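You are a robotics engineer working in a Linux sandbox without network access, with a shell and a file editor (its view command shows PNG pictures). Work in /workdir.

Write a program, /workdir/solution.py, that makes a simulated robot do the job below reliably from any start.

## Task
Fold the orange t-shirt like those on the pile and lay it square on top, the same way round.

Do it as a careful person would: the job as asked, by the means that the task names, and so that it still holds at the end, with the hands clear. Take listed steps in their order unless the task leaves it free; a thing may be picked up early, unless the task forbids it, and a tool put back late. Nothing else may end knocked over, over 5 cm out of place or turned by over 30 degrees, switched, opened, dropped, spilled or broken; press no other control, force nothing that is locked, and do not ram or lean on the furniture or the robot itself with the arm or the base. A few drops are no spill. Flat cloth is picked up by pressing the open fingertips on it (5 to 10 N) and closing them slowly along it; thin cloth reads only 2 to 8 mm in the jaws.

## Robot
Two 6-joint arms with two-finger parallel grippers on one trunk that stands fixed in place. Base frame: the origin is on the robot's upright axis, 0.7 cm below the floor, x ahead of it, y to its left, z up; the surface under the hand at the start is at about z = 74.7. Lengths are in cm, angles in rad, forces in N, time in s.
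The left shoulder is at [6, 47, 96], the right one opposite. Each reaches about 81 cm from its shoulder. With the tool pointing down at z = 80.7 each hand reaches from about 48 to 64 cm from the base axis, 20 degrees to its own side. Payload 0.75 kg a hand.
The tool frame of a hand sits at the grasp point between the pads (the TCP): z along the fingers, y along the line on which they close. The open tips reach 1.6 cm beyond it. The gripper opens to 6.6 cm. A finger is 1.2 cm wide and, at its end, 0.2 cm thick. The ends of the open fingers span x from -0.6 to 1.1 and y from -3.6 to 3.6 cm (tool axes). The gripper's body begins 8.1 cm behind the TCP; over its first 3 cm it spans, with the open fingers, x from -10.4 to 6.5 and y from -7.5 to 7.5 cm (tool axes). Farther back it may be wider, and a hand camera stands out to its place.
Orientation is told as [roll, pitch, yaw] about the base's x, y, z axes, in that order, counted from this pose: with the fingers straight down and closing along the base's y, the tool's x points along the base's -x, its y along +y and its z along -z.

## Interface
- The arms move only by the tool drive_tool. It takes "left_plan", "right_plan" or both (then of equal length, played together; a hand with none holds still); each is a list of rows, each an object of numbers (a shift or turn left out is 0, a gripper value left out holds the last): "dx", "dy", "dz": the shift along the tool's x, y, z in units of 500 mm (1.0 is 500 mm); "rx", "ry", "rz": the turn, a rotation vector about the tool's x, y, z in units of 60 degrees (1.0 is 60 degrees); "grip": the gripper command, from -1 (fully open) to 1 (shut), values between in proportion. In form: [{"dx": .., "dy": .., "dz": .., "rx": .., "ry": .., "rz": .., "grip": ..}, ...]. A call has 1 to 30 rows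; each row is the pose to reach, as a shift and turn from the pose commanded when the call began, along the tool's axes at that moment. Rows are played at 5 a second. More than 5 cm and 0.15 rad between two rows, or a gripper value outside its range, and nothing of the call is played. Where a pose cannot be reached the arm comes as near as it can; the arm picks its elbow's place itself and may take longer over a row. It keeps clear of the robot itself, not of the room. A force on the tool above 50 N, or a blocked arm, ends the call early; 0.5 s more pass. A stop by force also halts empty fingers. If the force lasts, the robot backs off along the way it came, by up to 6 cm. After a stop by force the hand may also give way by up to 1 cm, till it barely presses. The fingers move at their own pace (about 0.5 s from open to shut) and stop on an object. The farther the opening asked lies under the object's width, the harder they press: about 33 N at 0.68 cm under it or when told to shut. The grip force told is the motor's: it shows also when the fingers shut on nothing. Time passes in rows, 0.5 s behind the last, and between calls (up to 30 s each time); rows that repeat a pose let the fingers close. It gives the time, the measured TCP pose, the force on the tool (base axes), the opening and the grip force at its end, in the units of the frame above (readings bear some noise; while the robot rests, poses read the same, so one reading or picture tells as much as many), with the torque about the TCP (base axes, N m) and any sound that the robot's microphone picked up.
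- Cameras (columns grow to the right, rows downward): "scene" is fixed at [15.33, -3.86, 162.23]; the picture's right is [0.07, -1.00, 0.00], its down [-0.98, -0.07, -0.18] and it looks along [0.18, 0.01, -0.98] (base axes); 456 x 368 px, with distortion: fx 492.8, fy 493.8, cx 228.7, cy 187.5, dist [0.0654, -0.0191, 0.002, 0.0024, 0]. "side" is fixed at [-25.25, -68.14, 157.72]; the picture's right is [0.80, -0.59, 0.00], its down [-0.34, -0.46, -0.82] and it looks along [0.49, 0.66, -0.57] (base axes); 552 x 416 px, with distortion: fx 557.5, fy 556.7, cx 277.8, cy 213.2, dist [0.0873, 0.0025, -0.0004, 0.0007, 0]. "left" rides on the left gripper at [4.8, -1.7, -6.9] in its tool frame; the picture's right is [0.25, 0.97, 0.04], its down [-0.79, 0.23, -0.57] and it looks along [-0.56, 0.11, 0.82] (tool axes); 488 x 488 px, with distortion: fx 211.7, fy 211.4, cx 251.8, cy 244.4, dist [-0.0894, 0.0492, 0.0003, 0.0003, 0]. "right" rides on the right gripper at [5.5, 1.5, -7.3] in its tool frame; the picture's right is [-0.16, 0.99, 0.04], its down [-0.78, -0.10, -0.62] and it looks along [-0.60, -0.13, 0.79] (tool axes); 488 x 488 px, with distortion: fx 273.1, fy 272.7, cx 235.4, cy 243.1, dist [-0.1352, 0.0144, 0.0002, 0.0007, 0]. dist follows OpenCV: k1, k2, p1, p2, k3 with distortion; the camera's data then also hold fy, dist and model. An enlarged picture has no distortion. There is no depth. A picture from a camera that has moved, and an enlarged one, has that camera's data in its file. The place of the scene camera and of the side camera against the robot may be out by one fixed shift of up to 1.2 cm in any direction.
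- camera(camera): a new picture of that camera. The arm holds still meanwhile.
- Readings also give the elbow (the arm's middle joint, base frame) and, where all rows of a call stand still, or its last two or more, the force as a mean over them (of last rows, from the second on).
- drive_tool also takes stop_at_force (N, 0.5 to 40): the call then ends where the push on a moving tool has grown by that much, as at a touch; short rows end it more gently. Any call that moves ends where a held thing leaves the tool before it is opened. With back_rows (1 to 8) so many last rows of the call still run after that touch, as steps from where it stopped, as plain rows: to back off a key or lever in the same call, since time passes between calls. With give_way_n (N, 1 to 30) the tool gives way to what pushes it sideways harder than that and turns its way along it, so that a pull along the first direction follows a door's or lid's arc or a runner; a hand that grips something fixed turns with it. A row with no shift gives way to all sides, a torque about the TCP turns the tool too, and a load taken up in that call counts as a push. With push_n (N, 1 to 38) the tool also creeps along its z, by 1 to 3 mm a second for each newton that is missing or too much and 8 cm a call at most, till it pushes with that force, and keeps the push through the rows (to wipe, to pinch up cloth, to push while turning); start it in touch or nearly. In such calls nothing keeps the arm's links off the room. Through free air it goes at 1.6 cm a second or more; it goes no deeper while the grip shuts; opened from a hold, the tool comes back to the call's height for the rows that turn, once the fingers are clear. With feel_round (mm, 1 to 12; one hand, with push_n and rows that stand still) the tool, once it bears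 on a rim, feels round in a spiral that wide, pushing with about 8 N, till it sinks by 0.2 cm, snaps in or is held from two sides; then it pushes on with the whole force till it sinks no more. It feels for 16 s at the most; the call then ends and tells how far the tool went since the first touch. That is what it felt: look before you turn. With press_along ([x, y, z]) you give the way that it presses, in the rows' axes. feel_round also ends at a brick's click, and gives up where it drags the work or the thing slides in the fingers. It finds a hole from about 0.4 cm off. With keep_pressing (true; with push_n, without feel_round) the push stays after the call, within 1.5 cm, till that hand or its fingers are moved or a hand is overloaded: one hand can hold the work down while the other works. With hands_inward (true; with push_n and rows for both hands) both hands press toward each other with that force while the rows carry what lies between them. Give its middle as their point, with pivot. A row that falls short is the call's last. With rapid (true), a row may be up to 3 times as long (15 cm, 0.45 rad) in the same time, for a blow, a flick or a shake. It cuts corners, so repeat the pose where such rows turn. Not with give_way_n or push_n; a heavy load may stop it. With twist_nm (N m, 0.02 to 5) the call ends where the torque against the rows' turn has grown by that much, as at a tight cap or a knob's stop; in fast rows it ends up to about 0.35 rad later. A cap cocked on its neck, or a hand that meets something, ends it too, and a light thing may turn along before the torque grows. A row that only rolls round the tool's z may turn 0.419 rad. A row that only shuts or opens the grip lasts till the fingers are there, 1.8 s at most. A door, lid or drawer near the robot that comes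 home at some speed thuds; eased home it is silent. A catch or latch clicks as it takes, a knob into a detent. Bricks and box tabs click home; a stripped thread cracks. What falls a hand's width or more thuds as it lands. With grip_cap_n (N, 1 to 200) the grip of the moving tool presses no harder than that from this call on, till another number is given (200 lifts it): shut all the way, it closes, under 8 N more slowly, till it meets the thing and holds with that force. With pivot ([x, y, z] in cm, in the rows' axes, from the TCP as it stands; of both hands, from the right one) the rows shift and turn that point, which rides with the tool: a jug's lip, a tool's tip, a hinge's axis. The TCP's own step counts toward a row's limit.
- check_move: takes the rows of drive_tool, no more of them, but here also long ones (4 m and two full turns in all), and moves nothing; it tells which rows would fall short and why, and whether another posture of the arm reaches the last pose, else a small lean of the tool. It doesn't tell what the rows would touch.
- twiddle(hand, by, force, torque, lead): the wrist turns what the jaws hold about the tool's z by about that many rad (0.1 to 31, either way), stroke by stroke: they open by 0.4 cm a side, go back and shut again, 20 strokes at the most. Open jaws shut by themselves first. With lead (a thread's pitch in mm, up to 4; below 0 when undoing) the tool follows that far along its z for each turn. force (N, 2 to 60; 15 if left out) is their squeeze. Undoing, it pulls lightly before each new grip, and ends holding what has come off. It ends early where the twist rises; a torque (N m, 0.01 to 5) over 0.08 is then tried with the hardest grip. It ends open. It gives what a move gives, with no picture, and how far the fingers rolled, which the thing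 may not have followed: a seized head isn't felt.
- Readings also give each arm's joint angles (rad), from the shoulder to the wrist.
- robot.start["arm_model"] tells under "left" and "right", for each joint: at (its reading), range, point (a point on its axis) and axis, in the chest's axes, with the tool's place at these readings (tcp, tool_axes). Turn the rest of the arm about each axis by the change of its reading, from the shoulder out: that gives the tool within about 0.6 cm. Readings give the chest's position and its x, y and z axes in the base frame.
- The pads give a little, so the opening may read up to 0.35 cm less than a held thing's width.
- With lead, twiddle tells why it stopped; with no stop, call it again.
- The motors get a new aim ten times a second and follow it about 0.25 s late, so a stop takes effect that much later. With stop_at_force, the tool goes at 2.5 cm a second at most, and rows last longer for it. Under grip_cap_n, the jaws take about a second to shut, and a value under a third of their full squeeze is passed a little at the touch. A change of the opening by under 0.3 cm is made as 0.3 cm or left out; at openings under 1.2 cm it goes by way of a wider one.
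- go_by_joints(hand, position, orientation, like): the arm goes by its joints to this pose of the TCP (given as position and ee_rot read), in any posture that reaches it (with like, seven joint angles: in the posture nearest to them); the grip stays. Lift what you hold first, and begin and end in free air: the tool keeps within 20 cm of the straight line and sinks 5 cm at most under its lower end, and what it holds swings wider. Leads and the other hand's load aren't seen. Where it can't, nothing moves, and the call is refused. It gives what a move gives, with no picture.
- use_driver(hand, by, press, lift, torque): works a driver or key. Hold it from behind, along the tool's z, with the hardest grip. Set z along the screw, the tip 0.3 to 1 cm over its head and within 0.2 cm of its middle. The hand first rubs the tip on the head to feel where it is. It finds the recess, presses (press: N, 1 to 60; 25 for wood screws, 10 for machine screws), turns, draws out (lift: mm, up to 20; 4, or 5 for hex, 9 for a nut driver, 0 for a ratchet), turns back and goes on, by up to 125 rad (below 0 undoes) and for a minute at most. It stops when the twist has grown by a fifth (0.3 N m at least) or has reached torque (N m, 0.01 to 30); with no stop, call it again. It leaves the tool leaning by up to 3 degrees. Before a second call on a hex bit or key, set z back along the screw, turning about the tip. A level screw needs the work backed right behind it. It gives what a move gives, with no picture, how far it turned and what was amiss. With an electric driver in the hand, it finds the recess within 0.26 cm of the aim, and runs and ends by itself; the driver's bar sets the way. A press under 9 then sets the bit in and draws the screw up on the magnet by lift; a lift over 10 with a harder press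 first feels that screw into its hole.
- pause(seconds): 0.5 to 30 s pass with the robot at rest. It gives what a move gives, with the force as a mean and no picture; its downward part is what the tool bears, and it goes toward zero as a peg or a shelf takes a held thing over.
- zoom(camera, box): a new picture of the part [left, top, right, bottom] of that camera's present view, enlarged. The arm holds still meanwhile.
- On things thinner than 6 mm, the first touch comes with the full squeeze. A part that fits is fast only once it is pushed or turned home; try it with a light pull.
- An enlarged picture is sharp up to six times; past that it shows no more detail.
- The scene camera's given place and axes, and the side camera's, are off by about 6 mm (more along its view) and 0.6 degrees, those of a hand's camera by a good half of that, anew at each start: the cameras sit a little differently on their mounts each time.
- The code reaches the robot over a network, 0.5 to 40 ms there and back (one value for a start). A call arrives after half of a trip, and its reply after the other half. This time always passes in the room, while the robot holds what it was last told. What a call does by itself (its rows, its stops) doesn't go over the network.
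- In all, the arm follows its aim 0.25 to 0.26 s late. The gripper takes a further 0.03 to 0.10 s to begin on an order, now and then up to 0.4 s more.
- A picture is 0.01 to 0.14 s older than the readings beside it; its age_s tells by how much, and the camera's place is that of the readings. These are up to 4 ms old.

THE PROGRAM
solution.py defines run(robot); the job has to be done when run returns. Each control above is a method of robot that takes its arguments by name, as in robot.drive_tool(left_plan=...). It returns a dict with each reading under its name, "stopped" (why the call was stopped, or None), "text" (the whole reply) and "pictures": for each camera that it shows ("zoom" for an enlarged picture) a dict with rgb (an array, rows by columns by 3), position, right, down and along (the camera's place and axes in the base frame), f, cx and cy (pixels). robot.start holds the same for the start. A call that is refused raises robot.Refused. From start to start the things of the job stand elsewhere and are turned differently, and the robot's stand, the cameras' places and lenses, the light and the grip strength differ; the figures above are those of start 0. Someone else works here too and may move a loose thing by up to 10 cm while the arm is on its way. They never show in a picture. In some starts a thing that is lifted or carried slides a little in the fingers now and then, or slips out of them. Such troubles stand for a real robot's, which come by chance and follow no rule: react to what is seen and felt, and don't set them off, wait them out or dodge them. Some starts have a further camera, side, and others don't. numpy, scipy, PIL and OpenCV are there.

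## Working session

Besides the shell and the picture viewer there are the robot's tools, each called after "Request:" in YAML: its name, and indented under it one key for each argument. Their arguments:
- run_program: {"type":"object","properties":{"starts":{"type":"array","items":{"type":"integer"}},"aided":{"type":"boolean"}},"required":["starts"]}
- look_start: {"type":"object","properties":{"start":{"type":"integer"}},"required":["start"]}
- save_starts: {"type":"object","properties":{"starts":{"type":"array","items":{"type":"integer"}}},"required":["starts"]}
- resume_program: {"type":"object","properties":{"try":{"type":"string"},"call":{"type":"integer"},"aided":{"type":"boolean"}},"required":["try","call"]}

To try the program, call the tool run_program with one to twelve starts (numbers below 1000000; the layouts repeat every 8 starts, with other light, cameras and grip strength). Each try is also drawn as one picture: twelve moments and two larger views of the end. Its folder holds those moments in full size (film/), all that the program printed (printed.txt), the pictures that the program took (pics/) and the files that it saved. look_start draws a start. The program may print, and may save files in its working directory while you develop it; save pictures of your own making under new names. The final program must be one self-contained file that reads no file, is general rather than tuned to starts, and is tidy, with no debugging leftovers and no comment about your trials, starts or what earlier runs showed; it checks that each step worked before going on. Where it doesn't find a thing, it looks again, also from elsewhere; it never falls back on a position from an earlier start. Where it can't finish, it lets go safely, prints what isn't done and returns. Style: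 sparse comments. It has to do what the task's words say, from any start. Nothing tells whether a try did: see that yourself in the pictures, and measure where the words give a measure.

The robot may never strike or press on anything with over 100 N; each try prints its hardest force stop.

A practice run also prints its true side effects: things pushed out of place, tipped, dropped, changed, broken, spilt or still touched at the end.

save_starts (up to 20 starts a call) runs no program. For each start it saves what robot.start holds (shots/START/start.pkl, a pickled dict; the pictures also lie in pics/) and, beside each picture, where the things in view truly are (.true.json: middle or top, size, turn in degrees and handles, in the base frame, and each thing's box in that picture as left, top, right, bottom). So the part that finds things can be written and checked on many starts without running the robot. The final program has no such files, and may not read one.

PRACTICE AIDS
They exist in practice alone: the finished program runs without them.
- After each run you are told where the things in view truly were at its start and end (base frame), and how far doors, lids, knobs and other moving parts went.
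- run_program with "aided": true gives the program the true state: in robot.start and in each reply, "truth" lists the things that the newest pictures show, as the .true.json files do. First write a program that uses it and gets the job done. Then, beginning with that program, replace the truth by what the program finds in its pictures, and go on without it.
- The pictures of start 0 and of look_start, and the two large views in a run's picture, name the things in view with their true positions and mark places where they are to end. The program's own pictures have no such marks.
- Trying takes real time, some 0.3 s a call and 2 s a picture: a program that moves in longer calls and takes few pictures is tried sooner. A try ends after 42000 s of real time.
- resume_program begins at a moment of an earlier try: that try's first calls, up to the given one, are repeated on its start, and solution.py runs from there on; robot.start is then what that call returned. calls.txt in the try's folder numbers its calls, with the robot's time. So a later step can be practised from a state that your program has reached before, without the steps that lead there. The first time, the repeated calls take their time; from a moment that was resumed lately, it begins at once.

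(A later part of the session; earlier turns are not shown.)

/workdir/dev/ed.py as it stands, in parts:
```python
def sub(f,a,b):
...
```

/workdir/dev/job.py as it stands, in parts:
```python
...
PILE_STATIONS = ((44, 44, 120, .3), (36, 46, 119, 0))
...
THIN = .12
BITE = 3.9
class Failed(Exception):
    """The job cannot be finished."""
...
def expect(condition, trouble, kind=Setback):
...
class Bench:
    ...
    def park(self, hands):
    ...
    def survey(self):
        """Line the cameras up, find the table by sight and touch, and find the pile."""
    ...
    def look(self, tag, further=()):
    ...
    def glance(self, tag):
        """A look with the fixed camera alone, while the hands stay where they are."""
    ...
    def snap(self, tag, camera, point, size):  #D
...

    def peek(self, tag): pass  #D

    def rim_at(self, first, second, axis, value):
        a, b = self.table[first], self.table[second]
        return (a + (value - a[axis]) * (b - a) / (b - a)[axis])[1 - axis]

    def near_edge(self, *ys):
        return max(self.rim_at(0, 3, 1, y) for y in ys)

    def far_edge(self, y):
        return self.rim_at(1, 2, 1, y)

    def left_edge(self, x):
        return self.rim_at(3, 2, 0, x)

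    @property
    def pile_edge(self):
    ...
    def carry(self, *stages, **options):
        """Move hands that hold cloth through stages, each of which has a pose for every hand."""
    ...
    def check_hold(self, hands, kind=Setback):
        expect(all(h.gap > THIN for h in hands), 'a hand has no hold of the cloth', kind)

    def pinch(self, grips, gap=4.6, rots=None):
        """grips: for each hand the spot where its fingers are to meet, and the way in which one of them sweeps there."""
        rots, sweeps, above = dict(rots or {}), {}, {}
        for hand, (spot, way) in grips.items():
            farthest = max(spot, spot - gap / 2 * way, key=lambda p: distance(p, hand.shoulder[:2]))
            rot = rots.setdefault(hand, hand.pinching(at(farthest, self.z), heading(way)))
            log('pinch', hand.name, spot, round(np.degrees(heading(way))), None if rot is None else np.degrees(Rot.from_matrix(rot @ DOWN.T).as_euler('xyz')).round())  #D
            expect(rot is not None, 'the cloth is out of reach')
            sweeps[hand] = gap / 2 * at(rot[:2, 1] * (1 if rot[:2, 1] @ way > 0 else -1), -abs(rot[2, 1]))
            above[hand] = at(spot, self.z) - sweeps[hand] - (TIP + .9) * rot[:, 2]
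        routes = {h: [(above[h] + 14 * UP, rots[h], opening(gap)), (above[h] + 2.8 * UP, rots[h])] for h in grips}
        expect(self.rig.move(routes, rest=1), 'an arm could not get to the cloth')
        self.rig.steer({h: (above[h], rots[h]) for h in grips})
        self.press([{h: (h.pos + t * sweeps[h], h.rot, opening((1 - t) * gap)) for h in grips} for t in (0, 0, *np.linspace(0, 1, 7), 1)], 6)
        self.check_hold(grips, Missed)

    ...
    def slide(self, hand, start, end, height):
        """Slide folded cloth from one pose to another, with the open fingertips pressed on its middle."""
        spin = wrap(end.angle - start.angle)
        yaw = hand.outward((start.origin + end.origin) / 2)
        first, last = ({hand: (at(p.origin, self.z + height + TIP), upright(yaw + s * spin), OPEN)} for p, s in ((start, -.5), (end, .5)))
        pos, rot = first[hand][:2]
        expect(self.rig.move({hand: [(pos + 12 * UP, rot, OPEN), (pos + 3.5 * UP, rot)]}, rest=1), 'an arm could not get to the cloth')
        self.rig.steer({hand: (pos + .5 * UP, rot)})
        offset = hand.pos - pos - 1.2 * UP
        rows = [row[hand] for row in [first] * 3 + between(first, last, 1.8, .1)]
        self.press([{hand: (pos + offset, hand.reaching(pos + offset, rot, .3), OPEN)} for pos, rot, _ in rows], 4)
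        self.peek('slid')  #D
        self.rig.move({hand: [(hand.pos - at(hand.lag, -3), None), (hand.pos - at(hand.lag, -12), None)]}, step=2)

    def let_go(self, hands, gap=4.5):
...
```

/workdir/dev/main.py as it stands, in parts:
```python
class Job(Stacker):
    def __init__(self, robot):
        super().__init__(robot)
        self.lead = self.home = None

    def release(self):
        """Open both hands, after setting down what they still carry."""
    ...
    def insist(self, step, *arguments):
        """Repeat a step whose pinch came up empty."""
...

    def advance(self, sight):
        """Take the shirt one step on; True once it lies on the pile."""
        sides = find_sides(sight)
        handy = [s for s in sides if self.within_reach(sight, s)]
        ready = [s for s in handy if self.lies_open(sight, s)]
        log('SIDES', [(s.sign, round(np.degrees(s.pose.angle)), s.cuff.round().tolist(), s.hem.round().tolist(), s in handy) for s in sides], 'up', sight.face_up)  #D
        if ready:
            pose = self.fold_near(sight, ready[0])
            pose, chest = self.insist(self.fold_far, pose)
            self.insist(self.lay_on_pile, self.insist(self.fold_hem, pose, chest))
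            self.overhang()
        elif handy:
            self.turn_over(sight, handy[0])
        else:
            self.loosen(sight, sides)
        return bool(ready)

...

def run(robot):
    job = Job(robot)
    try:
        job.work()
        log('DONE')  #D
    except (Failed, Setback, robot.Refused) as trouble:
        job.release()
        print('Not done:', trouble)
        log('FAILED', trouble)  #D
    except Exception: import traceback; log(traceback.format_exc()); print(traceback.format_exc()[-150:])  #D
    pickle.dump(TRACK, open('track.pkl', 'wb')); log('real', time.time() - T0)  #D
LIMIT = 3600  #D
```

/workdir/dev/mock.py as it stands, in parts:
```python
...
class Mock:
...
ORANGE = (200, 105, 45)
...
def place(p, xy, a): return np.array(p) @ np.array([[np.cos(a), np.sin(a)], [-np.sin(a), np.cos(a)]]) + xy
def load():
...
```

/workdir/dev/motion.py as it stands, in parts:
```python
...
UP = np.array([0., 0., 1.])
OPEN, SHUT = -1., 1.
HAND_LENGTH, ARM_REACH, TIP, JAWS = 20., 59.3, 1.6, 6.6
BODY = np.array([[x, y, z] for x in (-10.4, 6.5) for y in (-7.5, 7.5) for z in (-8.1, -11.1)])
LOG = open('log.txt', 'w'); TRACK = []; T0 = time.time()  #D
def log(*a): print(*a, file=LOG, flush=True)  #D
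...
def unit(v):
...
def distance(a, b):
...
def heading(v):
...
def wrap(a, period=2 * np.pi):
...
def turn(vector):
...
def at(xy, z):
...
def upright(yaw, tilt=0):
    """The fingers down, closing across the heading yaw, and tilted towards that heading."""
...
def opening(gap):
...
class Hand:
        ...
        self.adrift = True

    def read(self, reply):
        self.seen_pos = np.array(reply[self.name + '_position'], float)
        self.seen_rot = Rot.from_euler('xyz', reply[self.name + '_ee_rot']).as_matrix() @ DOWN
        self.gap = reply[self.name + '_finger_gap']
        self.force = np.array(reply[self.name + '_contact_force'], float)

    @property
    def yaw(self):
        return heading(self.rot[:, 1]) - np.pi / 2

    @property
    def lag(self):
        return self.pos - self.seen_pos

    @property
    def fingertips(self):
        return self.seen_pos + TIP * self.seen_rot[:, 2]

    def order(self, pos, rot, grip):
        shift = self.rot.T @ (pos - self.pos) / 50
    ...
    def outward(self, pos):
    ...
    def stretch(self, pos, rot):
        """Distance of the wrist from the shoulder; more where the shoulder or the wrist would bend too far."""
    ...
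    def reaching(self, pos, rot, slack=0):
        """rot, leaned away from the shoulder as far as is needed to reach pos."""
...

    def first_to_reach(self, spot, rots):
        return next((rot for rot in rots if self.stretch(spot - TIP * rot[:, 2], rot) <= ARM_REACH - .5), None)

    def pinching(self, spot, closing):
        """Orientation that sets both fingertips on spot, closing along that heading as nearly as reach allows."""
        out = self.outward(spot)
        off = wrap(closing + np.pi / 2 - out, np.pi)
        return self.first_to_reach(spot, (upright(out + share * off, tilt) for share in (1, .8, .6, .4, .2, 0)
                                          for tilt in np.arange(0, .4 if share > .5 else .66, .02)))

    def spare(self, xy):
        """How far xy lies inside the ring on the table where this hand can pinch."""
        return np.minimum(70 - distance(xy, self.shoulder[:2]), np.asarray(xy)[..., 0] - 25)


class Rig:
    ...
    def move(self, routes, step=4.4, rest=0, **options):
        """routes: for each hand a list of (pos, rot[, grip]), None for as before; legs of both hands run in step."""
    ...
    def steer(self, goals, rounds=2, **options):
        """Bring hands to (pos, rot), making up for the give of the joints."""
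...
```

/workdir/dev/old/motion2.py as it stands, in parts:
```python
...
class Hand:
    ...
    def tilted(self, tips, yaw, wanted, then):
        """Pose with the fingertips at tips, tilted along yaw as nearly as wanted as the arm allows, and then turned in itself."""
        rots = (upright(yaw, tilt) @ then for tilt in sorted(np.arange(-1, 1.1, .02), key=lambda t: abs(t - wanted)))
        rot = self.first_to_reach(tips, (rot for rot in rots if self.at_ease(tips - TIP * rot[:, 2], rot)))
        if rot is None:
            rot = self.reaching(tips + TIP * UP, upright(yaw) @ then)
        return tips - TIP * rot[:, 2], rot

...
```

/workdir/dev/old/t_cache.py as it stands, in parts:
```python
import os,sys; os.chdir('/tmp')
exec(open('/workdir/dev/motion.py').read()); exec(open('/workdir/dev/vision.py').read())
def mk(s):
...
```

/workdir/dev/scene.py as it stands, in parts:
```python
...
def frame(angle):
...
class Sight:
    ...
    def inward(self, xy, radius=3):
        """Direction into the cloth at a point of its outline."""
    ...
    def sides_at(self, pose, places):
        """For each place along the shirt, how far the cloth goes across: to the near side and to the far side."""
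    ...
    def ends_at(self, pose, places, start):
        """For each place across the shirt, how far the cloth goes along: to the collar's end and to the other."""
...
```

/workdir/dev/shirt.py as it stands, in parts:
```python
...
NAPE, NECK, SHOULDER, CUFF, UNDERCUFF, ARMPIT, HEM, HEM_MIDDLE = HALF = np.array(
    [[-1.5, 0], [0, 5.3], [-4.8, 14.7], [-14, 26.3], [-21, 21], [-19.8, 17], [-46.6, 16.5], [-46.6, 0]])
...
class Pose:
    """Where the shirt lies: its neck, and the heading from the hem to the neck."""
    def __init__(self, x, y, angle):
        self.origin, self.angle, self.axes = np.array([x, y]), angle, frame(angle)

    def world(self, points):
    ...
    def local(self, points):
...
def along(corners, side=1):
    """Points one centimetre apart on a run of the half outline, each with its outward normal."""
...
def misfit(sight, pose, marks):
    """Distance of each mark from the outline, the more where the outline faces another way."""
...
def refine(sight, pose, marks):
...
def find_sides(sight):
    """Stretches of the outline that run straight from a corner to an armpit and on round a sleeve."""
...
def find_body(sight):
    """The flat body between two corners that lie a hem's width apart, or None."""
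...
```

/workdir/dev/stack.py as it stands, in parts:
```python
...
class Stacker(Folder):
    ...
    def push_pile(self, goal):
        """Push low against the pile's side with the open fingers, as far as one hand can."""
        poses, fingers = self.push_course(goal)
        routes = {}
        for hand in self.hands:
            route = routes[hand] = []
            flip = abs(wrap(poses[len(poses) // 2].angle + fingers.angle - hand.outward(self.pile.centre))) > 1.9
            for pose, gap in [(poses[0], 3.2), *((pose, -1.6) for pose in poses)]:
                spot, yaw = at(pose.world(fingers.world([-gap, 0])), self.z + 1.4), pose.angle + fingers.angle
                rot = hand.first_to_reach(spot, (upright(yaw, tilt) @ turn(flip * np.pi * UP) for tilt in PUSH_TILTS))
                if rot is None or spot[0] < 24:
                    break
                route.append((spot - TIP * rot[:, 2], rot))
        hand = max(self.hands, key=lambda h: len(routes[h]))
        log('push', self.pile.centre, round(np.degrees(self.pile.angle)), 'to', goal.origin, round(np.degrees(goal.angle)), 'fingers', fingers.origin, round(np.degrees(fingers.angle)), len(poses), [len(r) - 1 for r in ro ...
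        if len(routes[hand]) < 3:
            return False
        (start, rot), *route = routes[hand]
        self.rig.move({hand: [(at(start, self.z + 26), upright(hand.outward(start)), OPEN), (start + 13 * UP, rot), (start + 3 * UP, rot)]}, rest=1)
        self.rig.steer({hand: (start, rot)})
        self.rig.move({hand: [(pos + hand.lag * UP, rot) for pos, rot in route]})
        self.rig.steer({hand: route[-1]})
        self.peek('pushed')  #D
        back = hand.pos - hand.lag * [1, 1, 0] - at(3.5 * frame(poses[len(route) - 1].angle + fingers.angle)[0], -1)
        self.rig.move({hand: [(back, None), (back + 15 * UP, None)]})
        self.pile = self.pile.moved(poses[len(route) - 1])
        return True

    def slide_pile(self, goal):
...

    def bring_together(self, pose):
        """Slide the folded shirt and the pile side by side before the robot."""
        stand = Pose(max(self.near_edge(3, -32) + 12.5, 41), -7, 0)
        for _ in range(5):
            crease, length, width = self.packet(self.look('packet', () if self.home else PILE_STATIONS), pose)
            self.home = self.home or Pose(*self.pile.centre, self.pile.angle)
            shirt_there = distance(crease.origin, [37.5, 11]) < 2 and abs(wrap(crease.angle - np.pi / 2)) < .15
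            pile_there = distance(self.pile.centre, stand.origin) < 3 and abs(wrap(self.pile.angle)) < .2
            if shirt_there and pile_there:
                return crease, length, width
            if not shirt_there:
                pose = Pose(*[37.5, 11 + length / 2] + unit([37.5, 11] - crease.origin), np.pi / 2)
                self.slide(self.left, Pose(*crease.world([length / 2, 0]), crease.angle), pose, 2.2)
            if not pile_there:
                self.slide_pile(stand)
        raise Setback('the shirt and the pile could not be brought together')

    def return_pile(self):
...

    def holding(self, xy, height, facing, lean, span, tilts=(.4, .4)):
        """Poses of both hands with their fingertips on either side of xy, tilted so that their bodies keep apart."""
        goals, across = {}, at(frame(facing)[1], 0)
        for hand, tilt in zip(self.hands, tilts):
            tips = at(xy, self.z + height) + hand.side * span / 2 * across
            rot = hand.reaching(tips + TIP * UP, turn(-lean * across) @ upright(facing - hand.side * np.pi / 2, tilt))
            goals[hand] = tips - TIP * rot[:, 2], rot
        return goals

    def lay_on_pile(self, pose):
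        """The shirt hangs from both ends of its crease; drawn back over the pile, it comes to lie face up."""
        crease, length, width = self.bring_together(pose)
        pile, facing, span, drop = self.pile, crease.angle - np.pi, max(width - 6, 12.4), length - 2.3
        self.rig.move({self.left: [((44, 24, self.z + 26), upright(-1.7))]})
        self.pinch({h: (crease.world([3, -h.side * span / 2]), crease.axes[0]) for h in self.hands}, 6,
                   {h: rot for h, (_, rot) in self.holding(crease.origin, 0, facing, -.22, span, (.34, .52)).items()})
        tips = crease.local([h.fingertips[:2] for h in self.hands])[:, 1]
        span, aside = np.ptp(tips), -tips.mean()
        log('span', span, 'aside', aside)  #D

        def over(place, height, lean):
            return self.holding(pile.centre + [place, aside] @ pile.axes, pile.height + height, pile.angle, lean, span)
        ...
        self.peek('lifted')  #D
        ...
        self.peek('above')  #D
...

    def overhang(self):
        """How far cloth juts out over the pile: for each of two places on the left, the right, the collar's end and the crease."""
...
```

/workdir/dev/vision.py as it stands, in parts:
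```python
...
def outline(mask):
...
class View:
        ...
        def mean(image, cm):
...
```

```bash
cd /workdir/dev; cat > unfold.py <<'EOF'
HANG = 55
HEM_SPAN = 27.4
APART = np.array([.5, -.5])


class Spreader(Bench):
    """Getting the shirt to lie open and face down, its hem towards the robot."""

    def grip_at(self, sight, tip):
        way = sight.inward(tip)
        return tip + BITE * way, way

    def spare(self, hand, sight, tip):
        return hand.spare(tip + 2 * sight.inward(tip))

    def trail(self, hand, sight, tip):
        """Lift the shirt by one tip and lower it halfway, so that its lowest tip lies free; gives the way it went."""
        self.pinch({hand: self.grip_at(sight, tip)}, gap=5.6)
        start, way = np.array([max(self.near_edge(0) + 16, 40), -4 * hand.side]), np.array([0, hand.side])
        rot = upright(hand.outward(start))
        self.carry(*({hand: pose} for pose in (
            (hand.pos + 22 * UP, upright(hand.yaw)), (at(start, self.z + HANG + 6), rot), (None, None),
            (at(start, self.z + HANG - 1), rot), (at(start + 25 * way, self.z + HANG - 24), rot))))
        return way

    def drop(self, hand, way):
        self.carry({hand: (at(hand.pos[:2] + (10 if hand is self.left else 2) * way, self.z + 9), None)})
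        self.let_go([hand], JAWS)
        self.lead = -way

    def pair(self, xs, ys, heights):
        """Poses of both hands with their fingertips at these places over the table."""
        places = np.broadcast_arrays(xs, ys, heights)
        return {h: (np.array([x, y, self.z + TIP + height]), upright(h.turned)) for h, x, y, height in zip(self.hands, *places)}

    def line_of_hands(self):
        return wrap(heading(self.left.pos - self.right.pos) - np.pi / 2)

    def wheel(self, centre, span, height, angle=0):
        """Raise both hands and turn the line between them, till it runs across that heading."""
        a, b = (h.pos[:2] for h in self.hands)
        first, last = np.array([*(a + b) / 2, distance(a, b), self.line_of_hands()]), np.array([*centre, span, angle])
        stages = [{}, {}, {}, {}]
        for hand in self.hands:
            shares = np.array([0, .3, .65, 1])
            spots = [p[:2] + hand.side * p[2] / 2 * frame(p[3])[1] for p in first + np.outer(shares, last - first)]
            rolls = np.interp(shares, (0, 1), [wrap(hand.yaw - hand.outward(spots[0])), wrap(hand.turned - hand.outward(spots[-1]))])
            for stage, spot, roll, level in zip(stages, spots, rolls, (14, .72 * height, height, height)):
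                stage[hand] = at(spot, max(hand.pos[2], self.z + TIP + level)), upright(hand.outward(spot) + roll)
        self.carry(*stages)

    def lay_taut(self):
        """Stretch the held shirt between the hands and lay it down towards the robot."""
        for hand in self.hands:
            hand.turned = np.clip(wrap(hand.yaw - self.line_of_hands() + hand.side * .6), -1.1, 1.1) - hand.side * .6
        self.wheel((57, 0), 38, 42)
        for span in np.arange(42, 58, 3):
            self.carry(self.pair(57, span * APART, 42))
            reached = distance(self.left.seen_pos, self.right.seen_pos)
            log('span %.1f reached %.1f' % (span, reached))  #D
            if span - reached > 2.6:
                break
        self.peek('taut')  #D
        ys, near = (reached - 1) * APART, max(self.near_edge(-25, 25) + 4, 28.5)
        self.carry(self.pair(71, ys, 39), self.pair(near + 6, ys, 6), self.pair(near, ys, 1.8))
        self.let_go(self.hands)
        self.lead = np.array([1, 0])

    def spread(self, hand, sight, tip):
        """Hold the shirt by this tip and by the one that then hangs lowest, and lay it down taut."""
        other = self.right if hand is self.left else self.left
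        self.park([other])
        way = self.trail(hand, sight, tip)
        sight = self.glance('trail')
        tip = min(sight.tips(), key=lambda p: p @ way)
        if self.spare(other, sight, tip) < 0 or distance(tip, hand.pos[:2]) < 14:
            return self.drop(hand, way)
        self.pinch({other: self.grip_at(sight, tip)}, gap=5.6)
        self.lay_taut()

    def take_tips(self, sight, tips):
        """Pinch the first tip with the left hand and the second with the right; False if they cannot."""
        handy = unit(tips[0] - tips[1])[1] > -.25 and min(self.spare(h, sight, tip) for h, tip in zip(self.hands, tips)) > 0
        if handy:
            self.pinch({h: self.grip_at(sight, tip) for h, tip in zip(self.hands, tips)}, gap=5.2)
        return handy

    def lay_by_hem(self):
        """Hang the shirt from its hem corners, swing it out and lay it down towards the robot."""
        for hand in self.hands:
            hand.turned = np.copysign(np.pi / 2, wrap(hand.yaw - self.line_of_hands()))
        ys, x = HEM_SPAN * APART, self.hem_line + 2.8
        self.wheel((60, 0), HEM_SPAN, 50)
        self.peek('hung')  #D
        hung = self.pair(60, ys, 50)
        self.carry(hung, hung, self.pair(73, ys, 47), self.pair(x + 5, ys, 6.5), self.pair(x + 1, ys, 3.5))
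        self.rig.steer(self.pair(x, ys, 1.5), step=2)

    def change_hands(self):
        """Set the hem down along the line between the arms, and let each hand take the other's corner."""
        xs = max(self.near_edge(-3, 20) + 5, 30) + np.array([24, 0])
        for hand, x in zip(self.hands, xs):
            out = hand.outward((x, -2))
            hand.turned = out + np.clip(hand.turned - np.pi / 2 - out, -2.4, 2.4)
        self.wheel((xs.mean(), 19), 24, 46, -np.pi / 2)
        self.carry(self.pair(xs, 22, 21), self.pair(xs, 3, 5), self.pair(xs, -2, 1.8))
        self.let_go(self.hands)
        sight = self.look('across')
        tips = [min(sight.tips(), key=lambda tip: distance(tip, (x, -5))) for x in (xs[1] - 3, xs[0] + 3)]
        expect(distance(*tips) > 20 and self.take_tips(sight, tips), 'the hem corners do not lie free')

    def open_out(self):
        """With the hem corners in hand, lay the shirt flat on its front."""
        self.lay_by_hem()
        if self.glance('face').face_up:
            self.change_hands()
            self.lay_by_hem()
        self.rig.move({h: [(None, None, opening(2.5)), (h.pos + [-1.5, 3.5 * h.side, .5], None)] for h in self.hands}, step=1.2)
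        self.let_go(self.hands)
        self.lead = np.array([1, 0])

    def loosen(self, sight, sides):
        """One step towards two known corners that the hands can take."""
        def nearer(tip):
            return max(self.hands, key=lambda h: self.spare(h, sight, tip) + .01 * h.side * tip[1])
        cuffs, tips = ([t for t in tips if self.spare(nearer(t), sight, t) > 0] for tips in ([s.cuff for s in sides], sight.tips()))
        expect(tips, 'the shirt lies out of reach', Failed)
        if self.lead is None and not cuffs:
            hand = self.left if self.spare(self.left, sight, tips[0]) > 3 else nearer(tips[0])
            return self.drop(hand, self.trail(hand, sight, tips[0]))
        tip = cuffs[0] if cuffs else max(tips[:5], key=lambda t: t @ self.lead)
        self.spread(nearer(tip), sight, tip)
EOF
cat > fold.py <<'EOF'
TAPER = 1.9


class Folder(Spreader):
    """Folding the open shirt: both sides in, then the hem up to the collar."""

    def fold_over(self, hands, creases, targets, heights, way, rots):
        """Carry the pinched edges over their creases to the targets, and wipe them flat there."""
        rots = {h: h.reaching(at(xy, self.z + TIP + 2), rot) for h, xy, rot in zip(hands, targets, rots)}
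        tops = np.add(heights, .9 * distance(creases, targets) - .5)
        for spots, levels in ((creases, tops), (targets, heights)):
            self.rig.steer({h: (at(xy, self.z + level) - TIP * rots[h][:, 2], rots[h]) for h, xy, level in zip(hands, spots, levels)}, step=2, rest=1)
            self.check_hold(hands)
            self.peek('over')  #D
        self.rig.move({h: [(h.pos + at(.3 * way, 0), None, opening(2.5)), (h.pos + at(4.2 * way, 1), None)] for h in hands}, step=.9)
        self.peek('wiped')  #D
        self.rig.move({h: [(h.pos + 10 * UP, None)] for h in hands})

    def fold_side(self, sight, pose, sign, line, heights):
        """Fold one side in by its cuff and its hem corner; line is how far from the middle the crease passes the chest."""
        hands, out = self.hands[::sign], sign * pose.axes[1]
        cuff = max((sight.edge(pose.world([a, 0]), out) for a in np.arange(-18, -14, .5)), key=lambda p: p @ out)
        hem = sight.edge(pose.world([-35, 11 * sign]), -pose.axes[0])
        corner = sight.edge(hem + max(2.8, 28.6 - hem[0]) * pose.axes[0], out)
        spots = np.array([cuff, corner]) - BITE * out
        self.pinch({h: (spot, -out) for h, spot in zip(hands, spots)})
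        chest, waist = pose.world([[CUFF[0], sign * line], [HEM[0], sign * (line - TAPER)]])
        axis = unit(chest - waist)
        creases = chest + np.outer((spots - chest) @ axis, axis)
        targets = 2 * creases - spots + np.outer([0, -.8], axis)
        log('fold side', sign, pose.local(spots).tolist(), line, targets.tolist())  #D
        self.fold_over(hands, creases, targets, heights, -out, [upright(2 * pose.angle - h.yaw) for h in hands])

    def fold_second_side(self, pose, line):
        sight = self.look('half')
        marks = np.concatenate([along([NAPE, NECK]), along([NAPE, NECK, SHOULDER], -1), along([ARMPIT, HEM, HEM_MIDDLE], -1)])
        pose = refine(sight, pose, marks)
        edge = sight.sides_at(pose, range(-42, -5, 3))[:, 0]
        log('half', pose.origin, np.degrees(pose.angle), 'edge', edge, 'fit', np.mean(misfit(sight, pose, marks) < 1.5), sight.face_up)  #D
        expect(np.mean(misfit(sight, pose, marks) < 1.5) > .7, 'the shirt does not lie flat')
        expect(5.5 < edge.min() and edge.max() < 12, 'the first side is not folded straight')
        chest = edge[-6:].mean()
        self.fold_side(sight, pose, -1, line + .8 * (self.pile.width / 2 - .4 - chest), (2.7, 2.1))
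        return pose

    def holding(self, xy, height, facing, lean, span, tilts=(.4, .4)):
        """Poses of both hands with their fingertips on either side of xy, tilted so that their bodies keep apart."""
        goals, across = {}, at(frame(facing)[1], 0)
        for hand, tilt in zip(self.hands, tilts):
            tips = at(xy, self.z + height) + hand.side * span / 2 * across
            rot = hand.reaching(tips + TIP * UP, turn(-lean * across) @ upright(facing - hand.side * np.pi / 2, tilt))
            goals[hand] = tips - TIP * rot[:, 2], rot
        return goals

    def fold_hem(self, pose):
        sight = self.look('strip')
        places = np.arange(-43, -5)
        slope, offset = np.polyfit(places[9:] + 20, sight.sides_at(pose, places[9:]).mean(1), 1)
        pose = Pose(*pose.world([-20, offset]), pose.angle + .6 * slope)
        pose = Pose(*pose.world([sight.ends_at(pose, np.arange(-7, 8), 0)[:, 0].reshape(3, 5).max(1)[::2].mean(), 0]), pose.angle)
        edges = sight.sides_at(pose, places)
        widths = edges[:, 0] - edges[:, 1]
        span = max(widths[1:5].mean() - 5.6, 9.6)
        across = edges[1:5].mean() + span * APART
        hems = sight.ends_at(pose, across, -30)[:, 1]
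        log('strip', pose.origin, np.degrees(pose.angle), 'widths', widths[::3], 'middles', edges.mean(1)[::3], 'hems', hems)  #D
        expect(abs(widths[-18:].mean() - self.pile.width) < 2.5 and widths.max() < self.pile.width + 3 and widths[2:].min() > 13,
               'the sides are not folded to width')
        held, way = np.column_stack([hems + 3.7, across]), pose.axes[0]
        held[:, 0] += np.maximum(0, self.near_edge(-6, 6) + 5.6 - pose.world(held)[:, 0])

        # The hands lean, as far as the robot's own front lets them, so that the outer fingers scrape up every layer.
        lean = np.clip((pose.world(held)[:, 0].min() - 28.6) / 10, -.25, .12)
        leaning, rots = ({h: rot for h, (_, rot) in self.holding(pose.world(held[0]), 0, pose.angle, a, span, (.52, .52)).items()} for a in (lean, 0))
        self.pinch({h: (spot, way) for h, spot in zip(self.hands, pose.world(held))}, 5.2, leaning)
        self.peek('hem')  #D
        held[:, 1] += APART
        ends = np.column_stack([-1 - held[:, 0] + hems.mean(), held[:, 1] - across.mean() + edges[-18:].mean()])

        # The hands reach the collar only once the strip has been drawn nearer by its raised hem.
        def raised(shift):
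            return {h: (at(spot, self.z + 22) - TIP * rots[h][:, 2], rots[h]) for h, spot in zip(self.hands, pose.world(held + [shift, 0]))}
        self.carry(raised(8), step=2.5)
        self.rig.steer(raised(-2), step=2)
        self.peek('drawn')  #D
        drawn = np.mean([p[0] - pose.local(h.fingertips[:2])[0] for h, p in zip(self.hands, held)]) + 10.2
        n0 = self.tee.get('neck', 0) if self.tee else 0; s = self.glance('drawn'); log('drawn', drawn, 'true', self.tee and distance(n0, self.tee['neck']), 'seen', s.ends_at(pose, np.arange(-7, 8), -22)[:, 0], [h.fingertips[2] - self.z for h in self.hands])  #D
        pose = Pose(*pose.world([-drawn, 0]), pose.angle)
        self.fold_over(self.hands, pose.world((held + ends) / 2), pose.world(ends), (3.4, 3.4), way, rots.values())
        return pose
EOF
python3 - <<'EOF'
exec(open('/workdir/dev/ed.py').read())
s=open('stack.py').read(); a=s.index('    def holding('); b=s.index('    def lay_on_pile'); open('stack.py','w').write(s[:a]+s[b:])
sub('stack.py',"""    def bring_together(self, pose):""",'''    def make_room(self, sight):
        """Slide the pile aside if it stands where the shirt is to be spread."""
        for _ in range(3):
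            if self.pile_edge < -28.5:
                break
            self.slide_pile(Pose(max(self.pile.centre[0], self.near_edge(-30, -50) + 13), -41, 0))
            sight = self.look('room', PILE_STATIONS)
        return sight

    def bring_together(self, pose):''')
sub('stack.py',"""self.look('packet', () if self.home else PILE_STATIONS), pose)
            self.home = self.home or Pose(*self.pile.centre, self.pile.angle)
""","""self.look('packet', PILE_STATIONS if self.pile.centre[1] < -20 else ()), pose)
""")
sub('job.py',"""    @property
    def pile_edge(self):""","""    @property
    def hem_line(self):
        return max(self.near_edge(-14, 14) + 1.5, 26.5)

    @property
    def pile_edge(self):""")
sub('job.py',"""    def far_edge(self, y):
        return self.rim_at(1, 2, 1, y)

    def left_edge(self, x):
        return self.rim_at(3, 2, 0, x)

""","")
sub('job.py',"""    def rim_at(self, first, second, axis, value):
        a, b = self.table[first], self.table[second]
        return (a + (value - a[axis]) * (b - a) / (b - a)[axis])[1 - axis]

    def near_edge(self, *ys):
        return max(self.rim_at(0, 3, 1, y) for y in ys)
""","""    def near_edge(self, *ys):
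        return np.interp(ys, self.table[[0, 3], 1], self.table[[0, 3], 0]).max()
""")
sub('job.py',"all(h.gap > THIN for h in hands)","all(THIN < h.gap < 2.5 for h in hands)")
sub('job.py',"""        yaw = hand.outward((start.origin + end.origin) / 2)
        first, last = ({hand: (at(p.origin, self.z + height + TIP), upright(yaw + s * spin), OPEN)} for p, s in ((start, -.5), (end, .5)))
""","""        farther = min(start, end, key=lambda p: hand.spare(p.origin))
        yaw = hand.outward(farther.origin) - spin * (farther is end)
        first, last = ({hand: (at(p.origin, self.z + height + TIP), upright(a), OPEN)} for p, a in ((start, yaw), (end, yaw + spin)))
""")
sub('job.py',"min(start, end, key=lambda p: hand.spare(p.origin))","max(start, end, key=lambda p: distance(p.origin, hand.shoulder[:2]))")
sub('job.py',"""            farthest = max(spot, spot - gap / 2 * way, key=lambda p: distance(p, hand.shoulder[:2]))
            rot = rots.setdefault(hand, hand.pinching(at(farthest, self.z), heading(way)))
""","""            rot = rots.setdefault(hand, hand.pinching([at(spot, self.z), at(spot - gap / 2 * way, self.z)], heading(way)))
""")
sub('motion.py',"""    def first_to_reach(self, spot, rots):
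        return next((rot for rot in rots if self.stretch(spot - TIP * rot[:, 2], rot) <= ARM_REACH - .5), None)

    def pinching(self, spot, closing):
        \"\"\"Orientation that sets both fingertips on spot, closing along that heading as nearly as reach allows.\"\"\"
        out = self.outward(spot)
        off = wrap(closing + np.pi / 2 - out, np.pi)
        return self.first_to_reach(spot, (upright(out + share * off, tilt) for share in (1, .8, .6, .4, .2, 0)
                                          for tilt in np.arange(0, .4 if share > .5 else .66, .02)))
""","""    def first_to_reach(self, spots, rots):
        \"\"\"The first orientation in which the fingertips get to these spots, with the hand clear of the robot's front.\"\"\"
        def fits(pos, rot):
            return self.stretch(pos, rot) <= ARM_REACH - .5 and pos[0] + (FLANKS @ rot[0]).min() > ROBOT_FRONT
        return next((rot for rot in rots if all(fits(spot - TIP * rot[:, 2], rot) for spot in spots)), None)

    def pinching(self, spots, closing):
        \"\"\"Orientation that sets both fingertips on the table there, closing along that heading as nearly as reach allows.\"\"\"
        out = self.outward(spots[0])
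        off = wrap(closing + np.pi / 2 - out, np.pi)
        return self.first_to_reach(spots, (upright(out + share * off, way * tilt) for share in (1, .8, .6, .4, .2, 0, -.4, -.8)
                                           for tilt in np.arange(0, .4 if share > .5 else .66, .03) for way in (1, -1)))
""")
sub('motion.py',"LOG = open","FLANKS = np.array([[6.5, 0, -8.1], [-10.4, 0, -8.1], [0, 7.5, -8.1], [0, -7.5, -8.1]])\nROBOT_FRONT = 18.4\nLOG = open")
sub('motion.py',"[..., 0] - 25)","[..., 0] - 24.5)")
sub('stack.py',"hand.first_to_reach(spot, (upright(yaw, tilt) @","hand.first_to_reach([spot], (upright(yaw, tilt) @")
sub('stack.py',"if rot is None or spot[0] < 24:","if rot is None:")
s=open('main.py').read(); a=s.index('    def advance('); b=s.index('def run(')
s=s[:a]+'''    def lies_ready(self, sight, body):
        hem = body.pose.world(HEM_MIDDLE)
        return (body.fit > .88 and body.spans.min() > 23 and body.lacking.max() < 2 and not sight.face_up
                and abs(wrap(body.pose.angle)) < .14 and abs(hem[1]) < 3.5 and -3 < hem[0] - self.hem_line < 2.5)

    def unfold(self, sight, body):
        """Take the hem corners if they lie free, else the cuffs, else any tip."""
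        sides = find_sides(sight) if sight.area > 650 else []
        ring = outline(sight.mask)
        hems = [body.hems] if body and body.fit > .85 and self.hem_lays < 3 else []
        cuffs = [body.cuffs] if body and body.spans.min() > 21 else []
        cuffs += [(s.cuff, ring[np.argmax(distance(ring, s.hem))]) for s in sides if distance(ring, s.hem).max() > 46]
        log('SIDES', [(s.sign, round(np.degrees(s.pose.angle)), s.cuff.round().tolist(), s.hem.round().tolist(), False) for s in sides], 'up', sight.face_up)  #D
        for pairs, lay in ((hems, self.open_out), (cuffs, self.lay_taut)):
            if any(distance(*tips) > 20 and self.take_tips(sight, sorted(tips, key=lambda tip: -tip[1])) for tips in pairs):
                log('DO', lay.__name__)  #D
                self.hem_lays = self.hem_lays + 1 if pairs is hems else 0
                return lay()
        log('DO loosen')  #D
        self.hem_lays = 0
        self.loosen(sight, sides)

    def advance(self, sight):
        """Take the shirt one step on; True once it lies on the pile."""
        body = find_body(sight) if sight.area > 750 else None
        if body: log('BODY', body.pose.world(HEM_MIDDLE), round(np.degrees(wrap(body.pose.angle))), 'fit %.2f surplus %d' % (body.fit, body.surplus), body.spans, body.lacking, sight.face_up)  #D
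        if not (body and self.lies_ready(sight, body)):
            self.unfold(sight, body)
            return False
        log('DO fold')  #D
        line = self.pile.width / 2 - .3
        self.fold_side(sight, body.pose, 1, line, (2, 1.9))
        pose = self.insist(self.fold_second_side, body.pose, line)
        self.insist(self.lay_on_pile, self.insist(self.fold_hem, pose))
        self.overhang()
        return True

    def work(self):
        sight = self.survey()
        self.home = Pose(*self.pile.centre, self.pile.angle)
        for _ in range(30):
            try:
                if self.advance(self.make_room(sight)):
                    return expect(self.return_pile(), 'the pile is not back in its place', Failed)
            except (Setback, self.robot.Refused) as trouble:
                log('SETBACK', trouble)  #D
                self.release()
                self.covered, self.lead = False, None
            sight = self.look('open')
            if time.time() - T0 > LIMIT: raise Failed('out of time')  #D
        raise Failed('the shirt is not folded')


'''+s[b:]
s=s.replace("        self.lead = self.home = None\n","        self.lead = self.home = None\n        self.hem_lays = 0\n").replace('LIMIT = 3600','LIMIT = 2700')
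open('main.py','w').write(s)
sub('shirt.py',"self.origin, self.angle, self.axes = np.array([x, y]), angle, frame(angle)","self.origin, self.angle, self.axes = np.array([x, y]), wrap(angle), frame(angle)")
sub('job.py',"    def peek(self, tag): pass  #D","""    def peek(self, tag):  #D
        if tag in ('hung', 'taut', 'drawn', 'above', 'lain'):  #D
            c = (self.left.fingertips + self.right.fingertips) / 2  #D
            self.snap(tag, 'side' if 'side' in self.robot.start['pictures'] else 'scene', at(c, (c[2] + self.z) / 2), 60 if tag in ('hung', 'taut') else 44)  #D""")
EOF
cat > t_full.py <<'EOF'
import sys; sys.path.insert(0,'/workdir/dev')
from mock import *
ns=load(); J=ns['Job']
H=ns['HALF']; F=np.vstack([H,H[::-1]*[1,-1]])
A=F.copy(); A[:,1]=A[:,1].clip(None,9.5); B=A.copy(); B[:,1]=B[:,1].clip(-9.5); P=B.copy(); P[:,0]=P[:,0].clip(-22.6); T=F.copy(); T[:,0]=T[:,0].clip(None,-14)
D=np.vstack([H[:7],[[-14,-26.3]],H[2::-1]*[1,-1]])
PILES=list(zip([(49.4,-36.4),(48.4,-26.4),(41.8,-33.2),(47,-44.6),(38.6,-38),(53.8,-19.7),(50.9,-34.5),(42.7,-45.1)], [24,-36,41,-83,48,-2,18,33]))
def state(poly):
    m.shapes=[(np.array(poly,float),ORANGE)] if poly is not None else []; m.tee=dict(name='orange t-shirt',top_z=76,corners=[[0,0,0]],own_corners=[],neck=[49,39,0],lies_open=.5)
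def after(name,then):
    f=getattr(J,name)
    def g(self,*a,**k):
        r=f(self,*a,**k); then(self,*a); return r
    setattr(J,name,g)
after('trail',lambda s,h,*a: state(np.array([[40,-6],[48,6],[46,24],[34,24],[33,6]])*[1,h.side]))
def taut(s):
    m.n+=1; state(place(D-D[6],[28.5,-26],.92) if m.n==1 else place(T,[14.5,0],np.pi))
after('lay_taut',taut)
def hem(s):
    m.k+=1; state(place(F,[73,m.y],m.a))
    if m.k==1: m.shapes.append((np.array([[58+4*np.cos(a),4*np.sin(a)] for a in np.arange(0,6.2,.3)]),(160,200,80)))
after('lay_by_hem',hem)
f0=J.look
def lk(self,tag,*a):
    if tag=='across': state([[27,-5],[57,-5],[56,25],[28,25]])
    return f0(self,tag,*a)
J.look=lk
after('fold_side',lambda s,si,p,sign,*a: state(place(A if sign>0 else B,[73,m.y],m.a)))
after('fold_hem',lambda s,*a: state(place(P,[60,m.y],m.a)))
def sl(self,hand,a,b,h):
    if hand.side<0: m.pile=(b.origin-2*ns['unit'](b.origin-a.origin),b.angle)
    else: state(place(P,b.world([11.3,0]),b.angle))
after('slide',sl)
after('lay_on_pile',lambda s,*a: state(None))
after('push_pile',lambda s,*a: setattr(m,'pile',(s.pile.centre*1.,s.pile.angle)))
for k in map(int,sys.argv[1]):
    print('layout',k); m=Mock(); m.n=m.k=0; m.y=2*(k%3-1); m.a=.04*(k%3-1); m.pile=np.array(PILES[k][0]),np.radians(PILES[k][1]); state([[40,0],[56,2],[58,18],[42,20]]); ns['run'](m)
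EOF
./build.sh motion vision scene shirt job unfold fold stack main; time python3 t_full.py 2; grep -E "^(DO|LOOK|SETB|FAIL|MISS|BODY|pinch|fold|Trace)|Error" /tmp/mock/log.txt | cut -c1-150
```

```text
1395 ../solution.py
layout 2
singular left [ 69.  14. 124.] [-0.49  0.57  0.85  0.11  0.05  0.98] ['work:1371', 'advance:1356', 'unfold:1346', 'open_out:1035', 'lay_by_hem:1017']
fast left [ 63.  14. 112.] [-0.56  0.38  1.4  -1.14 -0.11  2.23] ['work:1371', 'advance:1356', 'unfold:1346', 'open_out:1035', 'lay_by_hem:1017']
limit left [6] [ 60.  14. 109.] [-0.59  0.33  1.49 -1.95 -0.13  3.02] ['work:1371', 'advance:1356', 'unfold:1346', 'open_out:1035', 'lay_by_hem:1017']
singular right [ 69. -14. 124.] [ 0.49  0.57  0.85 -0.11  0.05 -0.98] ['work:1371', 'advance:1356', 'unfold:1346', 'open_out:1035', 'lay_by_hem:1017']
fast right [ 63. -14. 112.] [ 0.56  0.38  1.4   1.14 -0.11 -2.23] ['work:1371', 'advance:1356', 'unfold:1346', 'open_out:1035', 'lay_by_hem:1017']
limit right [6] [ 60. -14. 109.] [ 0.59  0.33  1.49  1.95 -0.13 -3.02] ['work:1371', 'advance:1356', 'unfold:1346', 'open_out:1035', 'lay_by_hem:1017']
limit left [4 6] [30. 14. 78.] [-0.95  0.5   1.85 -3.14 -0.79  3.76] ['work:1371', 'advance:1356', 'unfold:1346', 'open_out:1035', 'lay_by_hem:1018']
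limit right [4 6] [ 30. -14.  78.] [ 0.95  0.5   1.85  3.14 -0.79 -3.76] ['work:1371', 'advance:1356', 'unfold:1346', 'open_out:1035', 'lay_by_hem:1018']
limit left [4 6] [29. 14. 82.] [-0.96  0.42  1.85 -3.14 -0.87  3.75] ['work:1371', 'advance:1356', 'unfold:1346', 'open_out:1037', 'change_hands:1026', 'wheel:971']
limit right [4 6] [ 29. -14.  82.] [ 0.96  0.42  1.85  3.14 -0.87 -3.75] ['work:1371', 'advance:1356', 'unfold:1346', 'open_out:1037', 'change_hands:1026', 'wheel:971']
limit left [4 6] [ 54.  20. 118.] [-0.52  0.41  0.7  -3.15 -1.45  5.76] ['work:1371', 'advance:1356', 'unfold:1346', 'open_out:1037', 'change_hands:1027']
limit right [4] [ 30.  19. 118.] [ 1.22  0.63  0.7   3.14 -0.55 -1.92] ['work:1371', 'advance:1356', 'unfold:1346', 'open_out:1037', 'change_hands:1027']
limit left [4 6] [54. -2. 78.] [-0.8   1.16  0.66 -3.14 -0.83  5.49] ['work:1371', 'advance:1356', 'unfold:1346', 'open_out:1037', 'change_hands:1028', 'let_go:919']
limit right [4] [30. -2. 78.] [ 1.08  0.78  1.34  3.14 -1.03 -2.06] ['work:1371', 'advance:1356', 'unfold:1346', 'open_out:1037', 'change_hands:1028', 'let_go:919']
limit left [4 6] [54. -2. 92.] [-0.8   0.91  0.69 -3.14 -0.94  5.49] ['work:1371', 'advance:1356', 'unfold:1346', 'open_out:1037', 'change_hands:1029', 'look:804', 'shoot:765', 'park:757']
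limit right [4] [30. -2. 92.] [ 1.08  0.58  1.18  3.14 -1.38 -2.06] ['work:1371', 'advance:1356', 'unfold:1346', 'open_out:1037', 'change_hands:1029', 'look:804', 'shoot:765', 'park:757']
singular left [ 69.  14. 124.] [-0.49  0.58  0.85  0.11  0.06  0.98] ['work:1371', 'advance:1356', 'unfold:1346', 'open_out:1038', 'lay_by_hem:1017']
fast left [ 63.  14. 112.] [-0.56  0.38  1.4  -1.15 -0.11  2.24] ['work:1371', 'advance:1356', 'unfold:1346', 'open_out:1038', 'lay_by_hem:1017']
limit left [6] [ 60.  14. 110.] [-0.59  0.33  1.48 -1.95 -0.13  3.03] ['work:1371', 'advance:1356', 'unfold:1346', 'open_out:1038', 'lay_by_hem:1017']
singular right [ 69. -14. 124.] [ 0.49  0.57  0.86 -0.11  0.05  2.16] ['work:1371', 'advance:1356', 'unfold:1346', 'open_out:1038', 'lay_by_hem:1017']
fast right [ 63. -14. 112.] [ 0.56  0.38  1.4   1.13 -0.11  0.92] ['work:1371', 'advance:1356', 'unfold:1346', 'open_out:1038', 'lay_by_hem:1017']
limit right [4] [ 42. -14.  91.] [ 0.8   0.32  1.72  2.96 -0.75 -0.66] ['work:1371', 'advance:1356', 'unfold:1346', 'open_out:1038', 'lay_by_hem:1017']
limit left [4 6] [30. 14. 78.] [-0.95  0.5   1.85 -3.14 -0.79  3.76] ['work:1371', 'advance:1356', 'unfold:1346', 'open_out:1038', 'lay_by_hem:1018']
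limit right [4] [ 30. -14.  78.] [ 0.95  0.5   1.85  3.14 -0.79 -0.62] ['work:1371', 'advance:1356', 'unfold:1346', 'open_out:1038', 'lay_by_hem:1018']
limit left [4 6] [29. 14. 77.] [-0.96  0.52  1.87 -3.14 -0.76  3.75] ['work:1371', 'advance:1356', 'unfold:1346', 'open_out:1039']
limit right [4] [ 29. -14.  77.] [ 0.96  0.52  1.87  3.14 -0.76 -0.61] ['work:1371', 'advance:1356', 'unfold:1346', 'open_out:1039']
limit left [4 6] [28. 17. 78.] [-0.94  0.42  2.03 -3.14 -0.69  3.77] ['work:1371', 'advance:1356', 'unfold:1346', 'open_out:1040', 'let_go:919']
limit right [4] [ 28. -17.  78.] [ 0.94  0.42  2.03  3.14 -0.69 -0.63] ['work:1371', 'advance:1356', 'unfold:1346', 'open_out:1040', 'let_go:919']
limit left [4 6] [28. 17. 92.] [-0.94  0.13  1.89 -3.14 -1.12  3.77] ['work:1377', 'look:804', 'shoot:765', 'park:757']
limit right [4] [ 28. -17.  92.] [ 0.94  0.13  1.89  3.14 -1.12 -0.63] ['work:1377', 'look:804', 'shoot:765', 'park:757']
singular left [59. -4. 79.] [-0.77  1.17  0.82  0.18  0.16 -0.98] ['work:1371', 'advance:1360', 'fold_side:1087', 'fold_over:1070']
singular left [59. -5. 83.] [-0.78  1.1   0.84  0.24  0.16 -1.04] ['work:1371', 'advance:1360', 'fold_side:1087', 'fold_over:1072']
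singular right [ 59. -11.  87.] [ 0.55  0.68  1.5   1.38  0.17 -0.77] ['work:1371', 'advance:1361', 'insist:1323', 'fold_second_side:1098', 'fold_side:1087', 'fold_over:1067']
fast right [ 59. -10.  88.] [ 0.56  0.68  1.52  2.    0.19 -1.39] ['work:1371', 'advance:1361', 'insist:1323', 'fold_second_side:1098', 'fold_side:1087', 'fold_over:1067']
limit right [4] [59.  3. 81.] [ 0.75  1.07  1.06  2.99  0.11 -2.26] ['work:1371', 'advance:1361', 'insist:1323', 'fold_second_side:1098', 'fold_side:1087', 'fold_over:1067']
limit right [4] [59.  5. 81.] [ 0.77  1.12  0.96  3.2   0.05 -2.47] ['work:1371', 'advance:1361', 'insist:1323', 'fold_second_side:1098', 'fold_side:1087', 'fold_over:1070']
singular right [59.  5. 81.] [ 0.77  1.12  0.96  3.2   0.05 -2.47] ['work:1371', 'advance:1361', 'insist:1323', 'fold_second_side:1098', 'fold_side:1087', 'fold_over:1070']
limit right [4 6] [59.  8. 85.] [ 0.82  1.15  0.78  4.9   0.05 -4.14] ['work:1371', 'advance:1361', 'insist:1323', 'fold_second_side:1098', 'fold_side:1087', 'fold_over:1072']
singular right [59.  8. 85.] [ 0.82  1.15  0.78  4.9   0.05 -4.14] ['work:1371', 'advance:1361', 'insist:1323', 'fold_second_side:1098', 'fold_side:1087', 'fold_over:1072']
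fast right [59.  8. 85.] [ 0.82  1.15  0.78  4.9   0.05 -4.14] ['work:1371', 'advance:1361', 'insist:1323', 'fold_second_side:1098', 'fold_side:1087', 'fold_over:1072']
limit right [4 6] [59.  8. 94.] [ 0.82  0.99  0.77  6.02  0.19 -5.27] ['work:1371', 'advance:1362', 'insist:1323', 'fold_hem:1111', 'look:804', 'shoot:765', 'park:757']
singular right [59.  8. 94.] [ 0.82  0.99  0.77  6.02  0.19 -5.27] ['work:1371', 'advance:1362', 'insist:1323', 'fold_hem:1111', 'look:804', 'shoot:765', 'park:757']
singular left [27.  8. 79.] [-1.    0.4   2.13 -1.03  0.2   1.54] ['work:1371', 'advance:1362', 'insist:1323', 'fold_hem:1130', 'pinch:891']
singular left [27.  8. 77.] [-1.    0.48  2.13 -1.44  0.17  1.96] ['work:1371', 'advance:1362', 'insist:1323', 'fold_hem:1130', 'pinch:892']
singular left [27.  8. 77.] [-1.    0.48  2.13 -1.44  0.17  1.96] ['work:1371', 'advance:1362', 'insist:1323', 'fold_hem:1130', 'pinch:893', 'press:898']
LOOK 1 survey area 287 [] [49, 39, 0] 0.5 real 11
LOOK 2 room area 287 [] [49, 39, 0] 0.5 real 14
DO loosen
pinch left [42.92  3.17] 50 [  0.   0. -40.]
LOOK 3 open area 333 [] [49, 39, 0] 0.5 real 17
DO loosen
pinch right [40.25 -1.73] 83 [ 0.  0. -7.]
LOOK 4 trail area 332 [] [49, 39, 0] 0.5 real 18
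pinch left [40.23  1.72] -84 [0. 0. 6.]
LOOK 6 open area 1213 [] [49, 39, 0] 0.5 real 20
DO loosen
pinch left [43.63  2.84] -44 [   0.    0. -134.]
LOOK 7 trail area 334 [] [49, 39, 0] 0.5 real 21
pinch right [40.28 -1.53] 83 [ 0.  0. -7.]
LOOK 9 open area 1183 [] [49, 39, 0] 0.5 real 24
BODY [61.09  0.06] -180 fit 1.00 surplus 0 [25.62 25.58] [11.69 11.72] False
pinch left [58.16 13.53] -133 [ -0. -10. -43.]
pinch right [ 58.17 -13.52] 132 [ -0. -10.  42.]
DO open_out
LOOK 11 face area 1548 [] [49, 39, 0] 0.5 real 25
LOOK 12 across area 869 [] [49, 39, 0] 0.5 real 27
pinch left [29.93 -2.02] 46 [  0.   0. -44.]
pinch right [53.97 -1.92] 132 [  0. -21.  42.]
LOOK 14 open area 1647 [] [49, 39, 0] 0.5 real 30
BODY [26.43  0.25] 2 fit 1.00 surplus 0 [25.9  25.94] [0.04 0.03] False
DO fold
pinch left [57.65 23.48] -88 [0. 0. 2.]
pinch right [28.64 13.04] -88 [  0. -26.  43.]
fold side 1 [[-14.500000000000002, 22.000000000000004], [-43.89999999999999, 12.700000000000001]] 9.358613034482005 [[60.105249055373235, -1.701620080
LOOK 15 half area 1253 [] [49, 39, 0] 0.5 real 33
pinch right [ 59.37 -20.46] 92 [-0. -3.  2.]
pinch left [ 29.72 -12.32] 92 [  0. -24. -40.]
fold side -1 [[-14.499999999999995, -22.0], [-43.800000000000004, -12.700000000000001]] 9.12550346206761 [[59.85261920504391, 5.2993114483324995], [29
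LOOK 16 strip area 857 [] [49, 39, 0] 0.5 real 35
pinch left [29.71  7.15] 2 [  7. -30. -91.]
pinch right [30.34 -6.33] 2 [ -7. -30.  96.]
LOOK 18 drawn area 787 [] [49, 39, 0] 0.5 real 36
LOOK 19 packet area 401 [] [49, 39, 0] 0.5 real 38
LOOK 20 packet area 401 [] [49, 39, 0] 0.5 real 41
pinch left [44.06 14.83] 90 [ -12.  -18. -176.]
pinch right [30.96 14.88] 90 [ 14. -29.  -7.]
LOOK 23 top area 0 [] [49, 39, 0] 0.5 real 44
LOOK 24 pushed area 0 [] [49, 39, 0] 0.5 real 47
LOOK 25 pushed area 0 [] [49, 39, 0] 0.5 real 50
DONE
real	0m50.691s
user	1m10.360s
sys	0m0.766s
```

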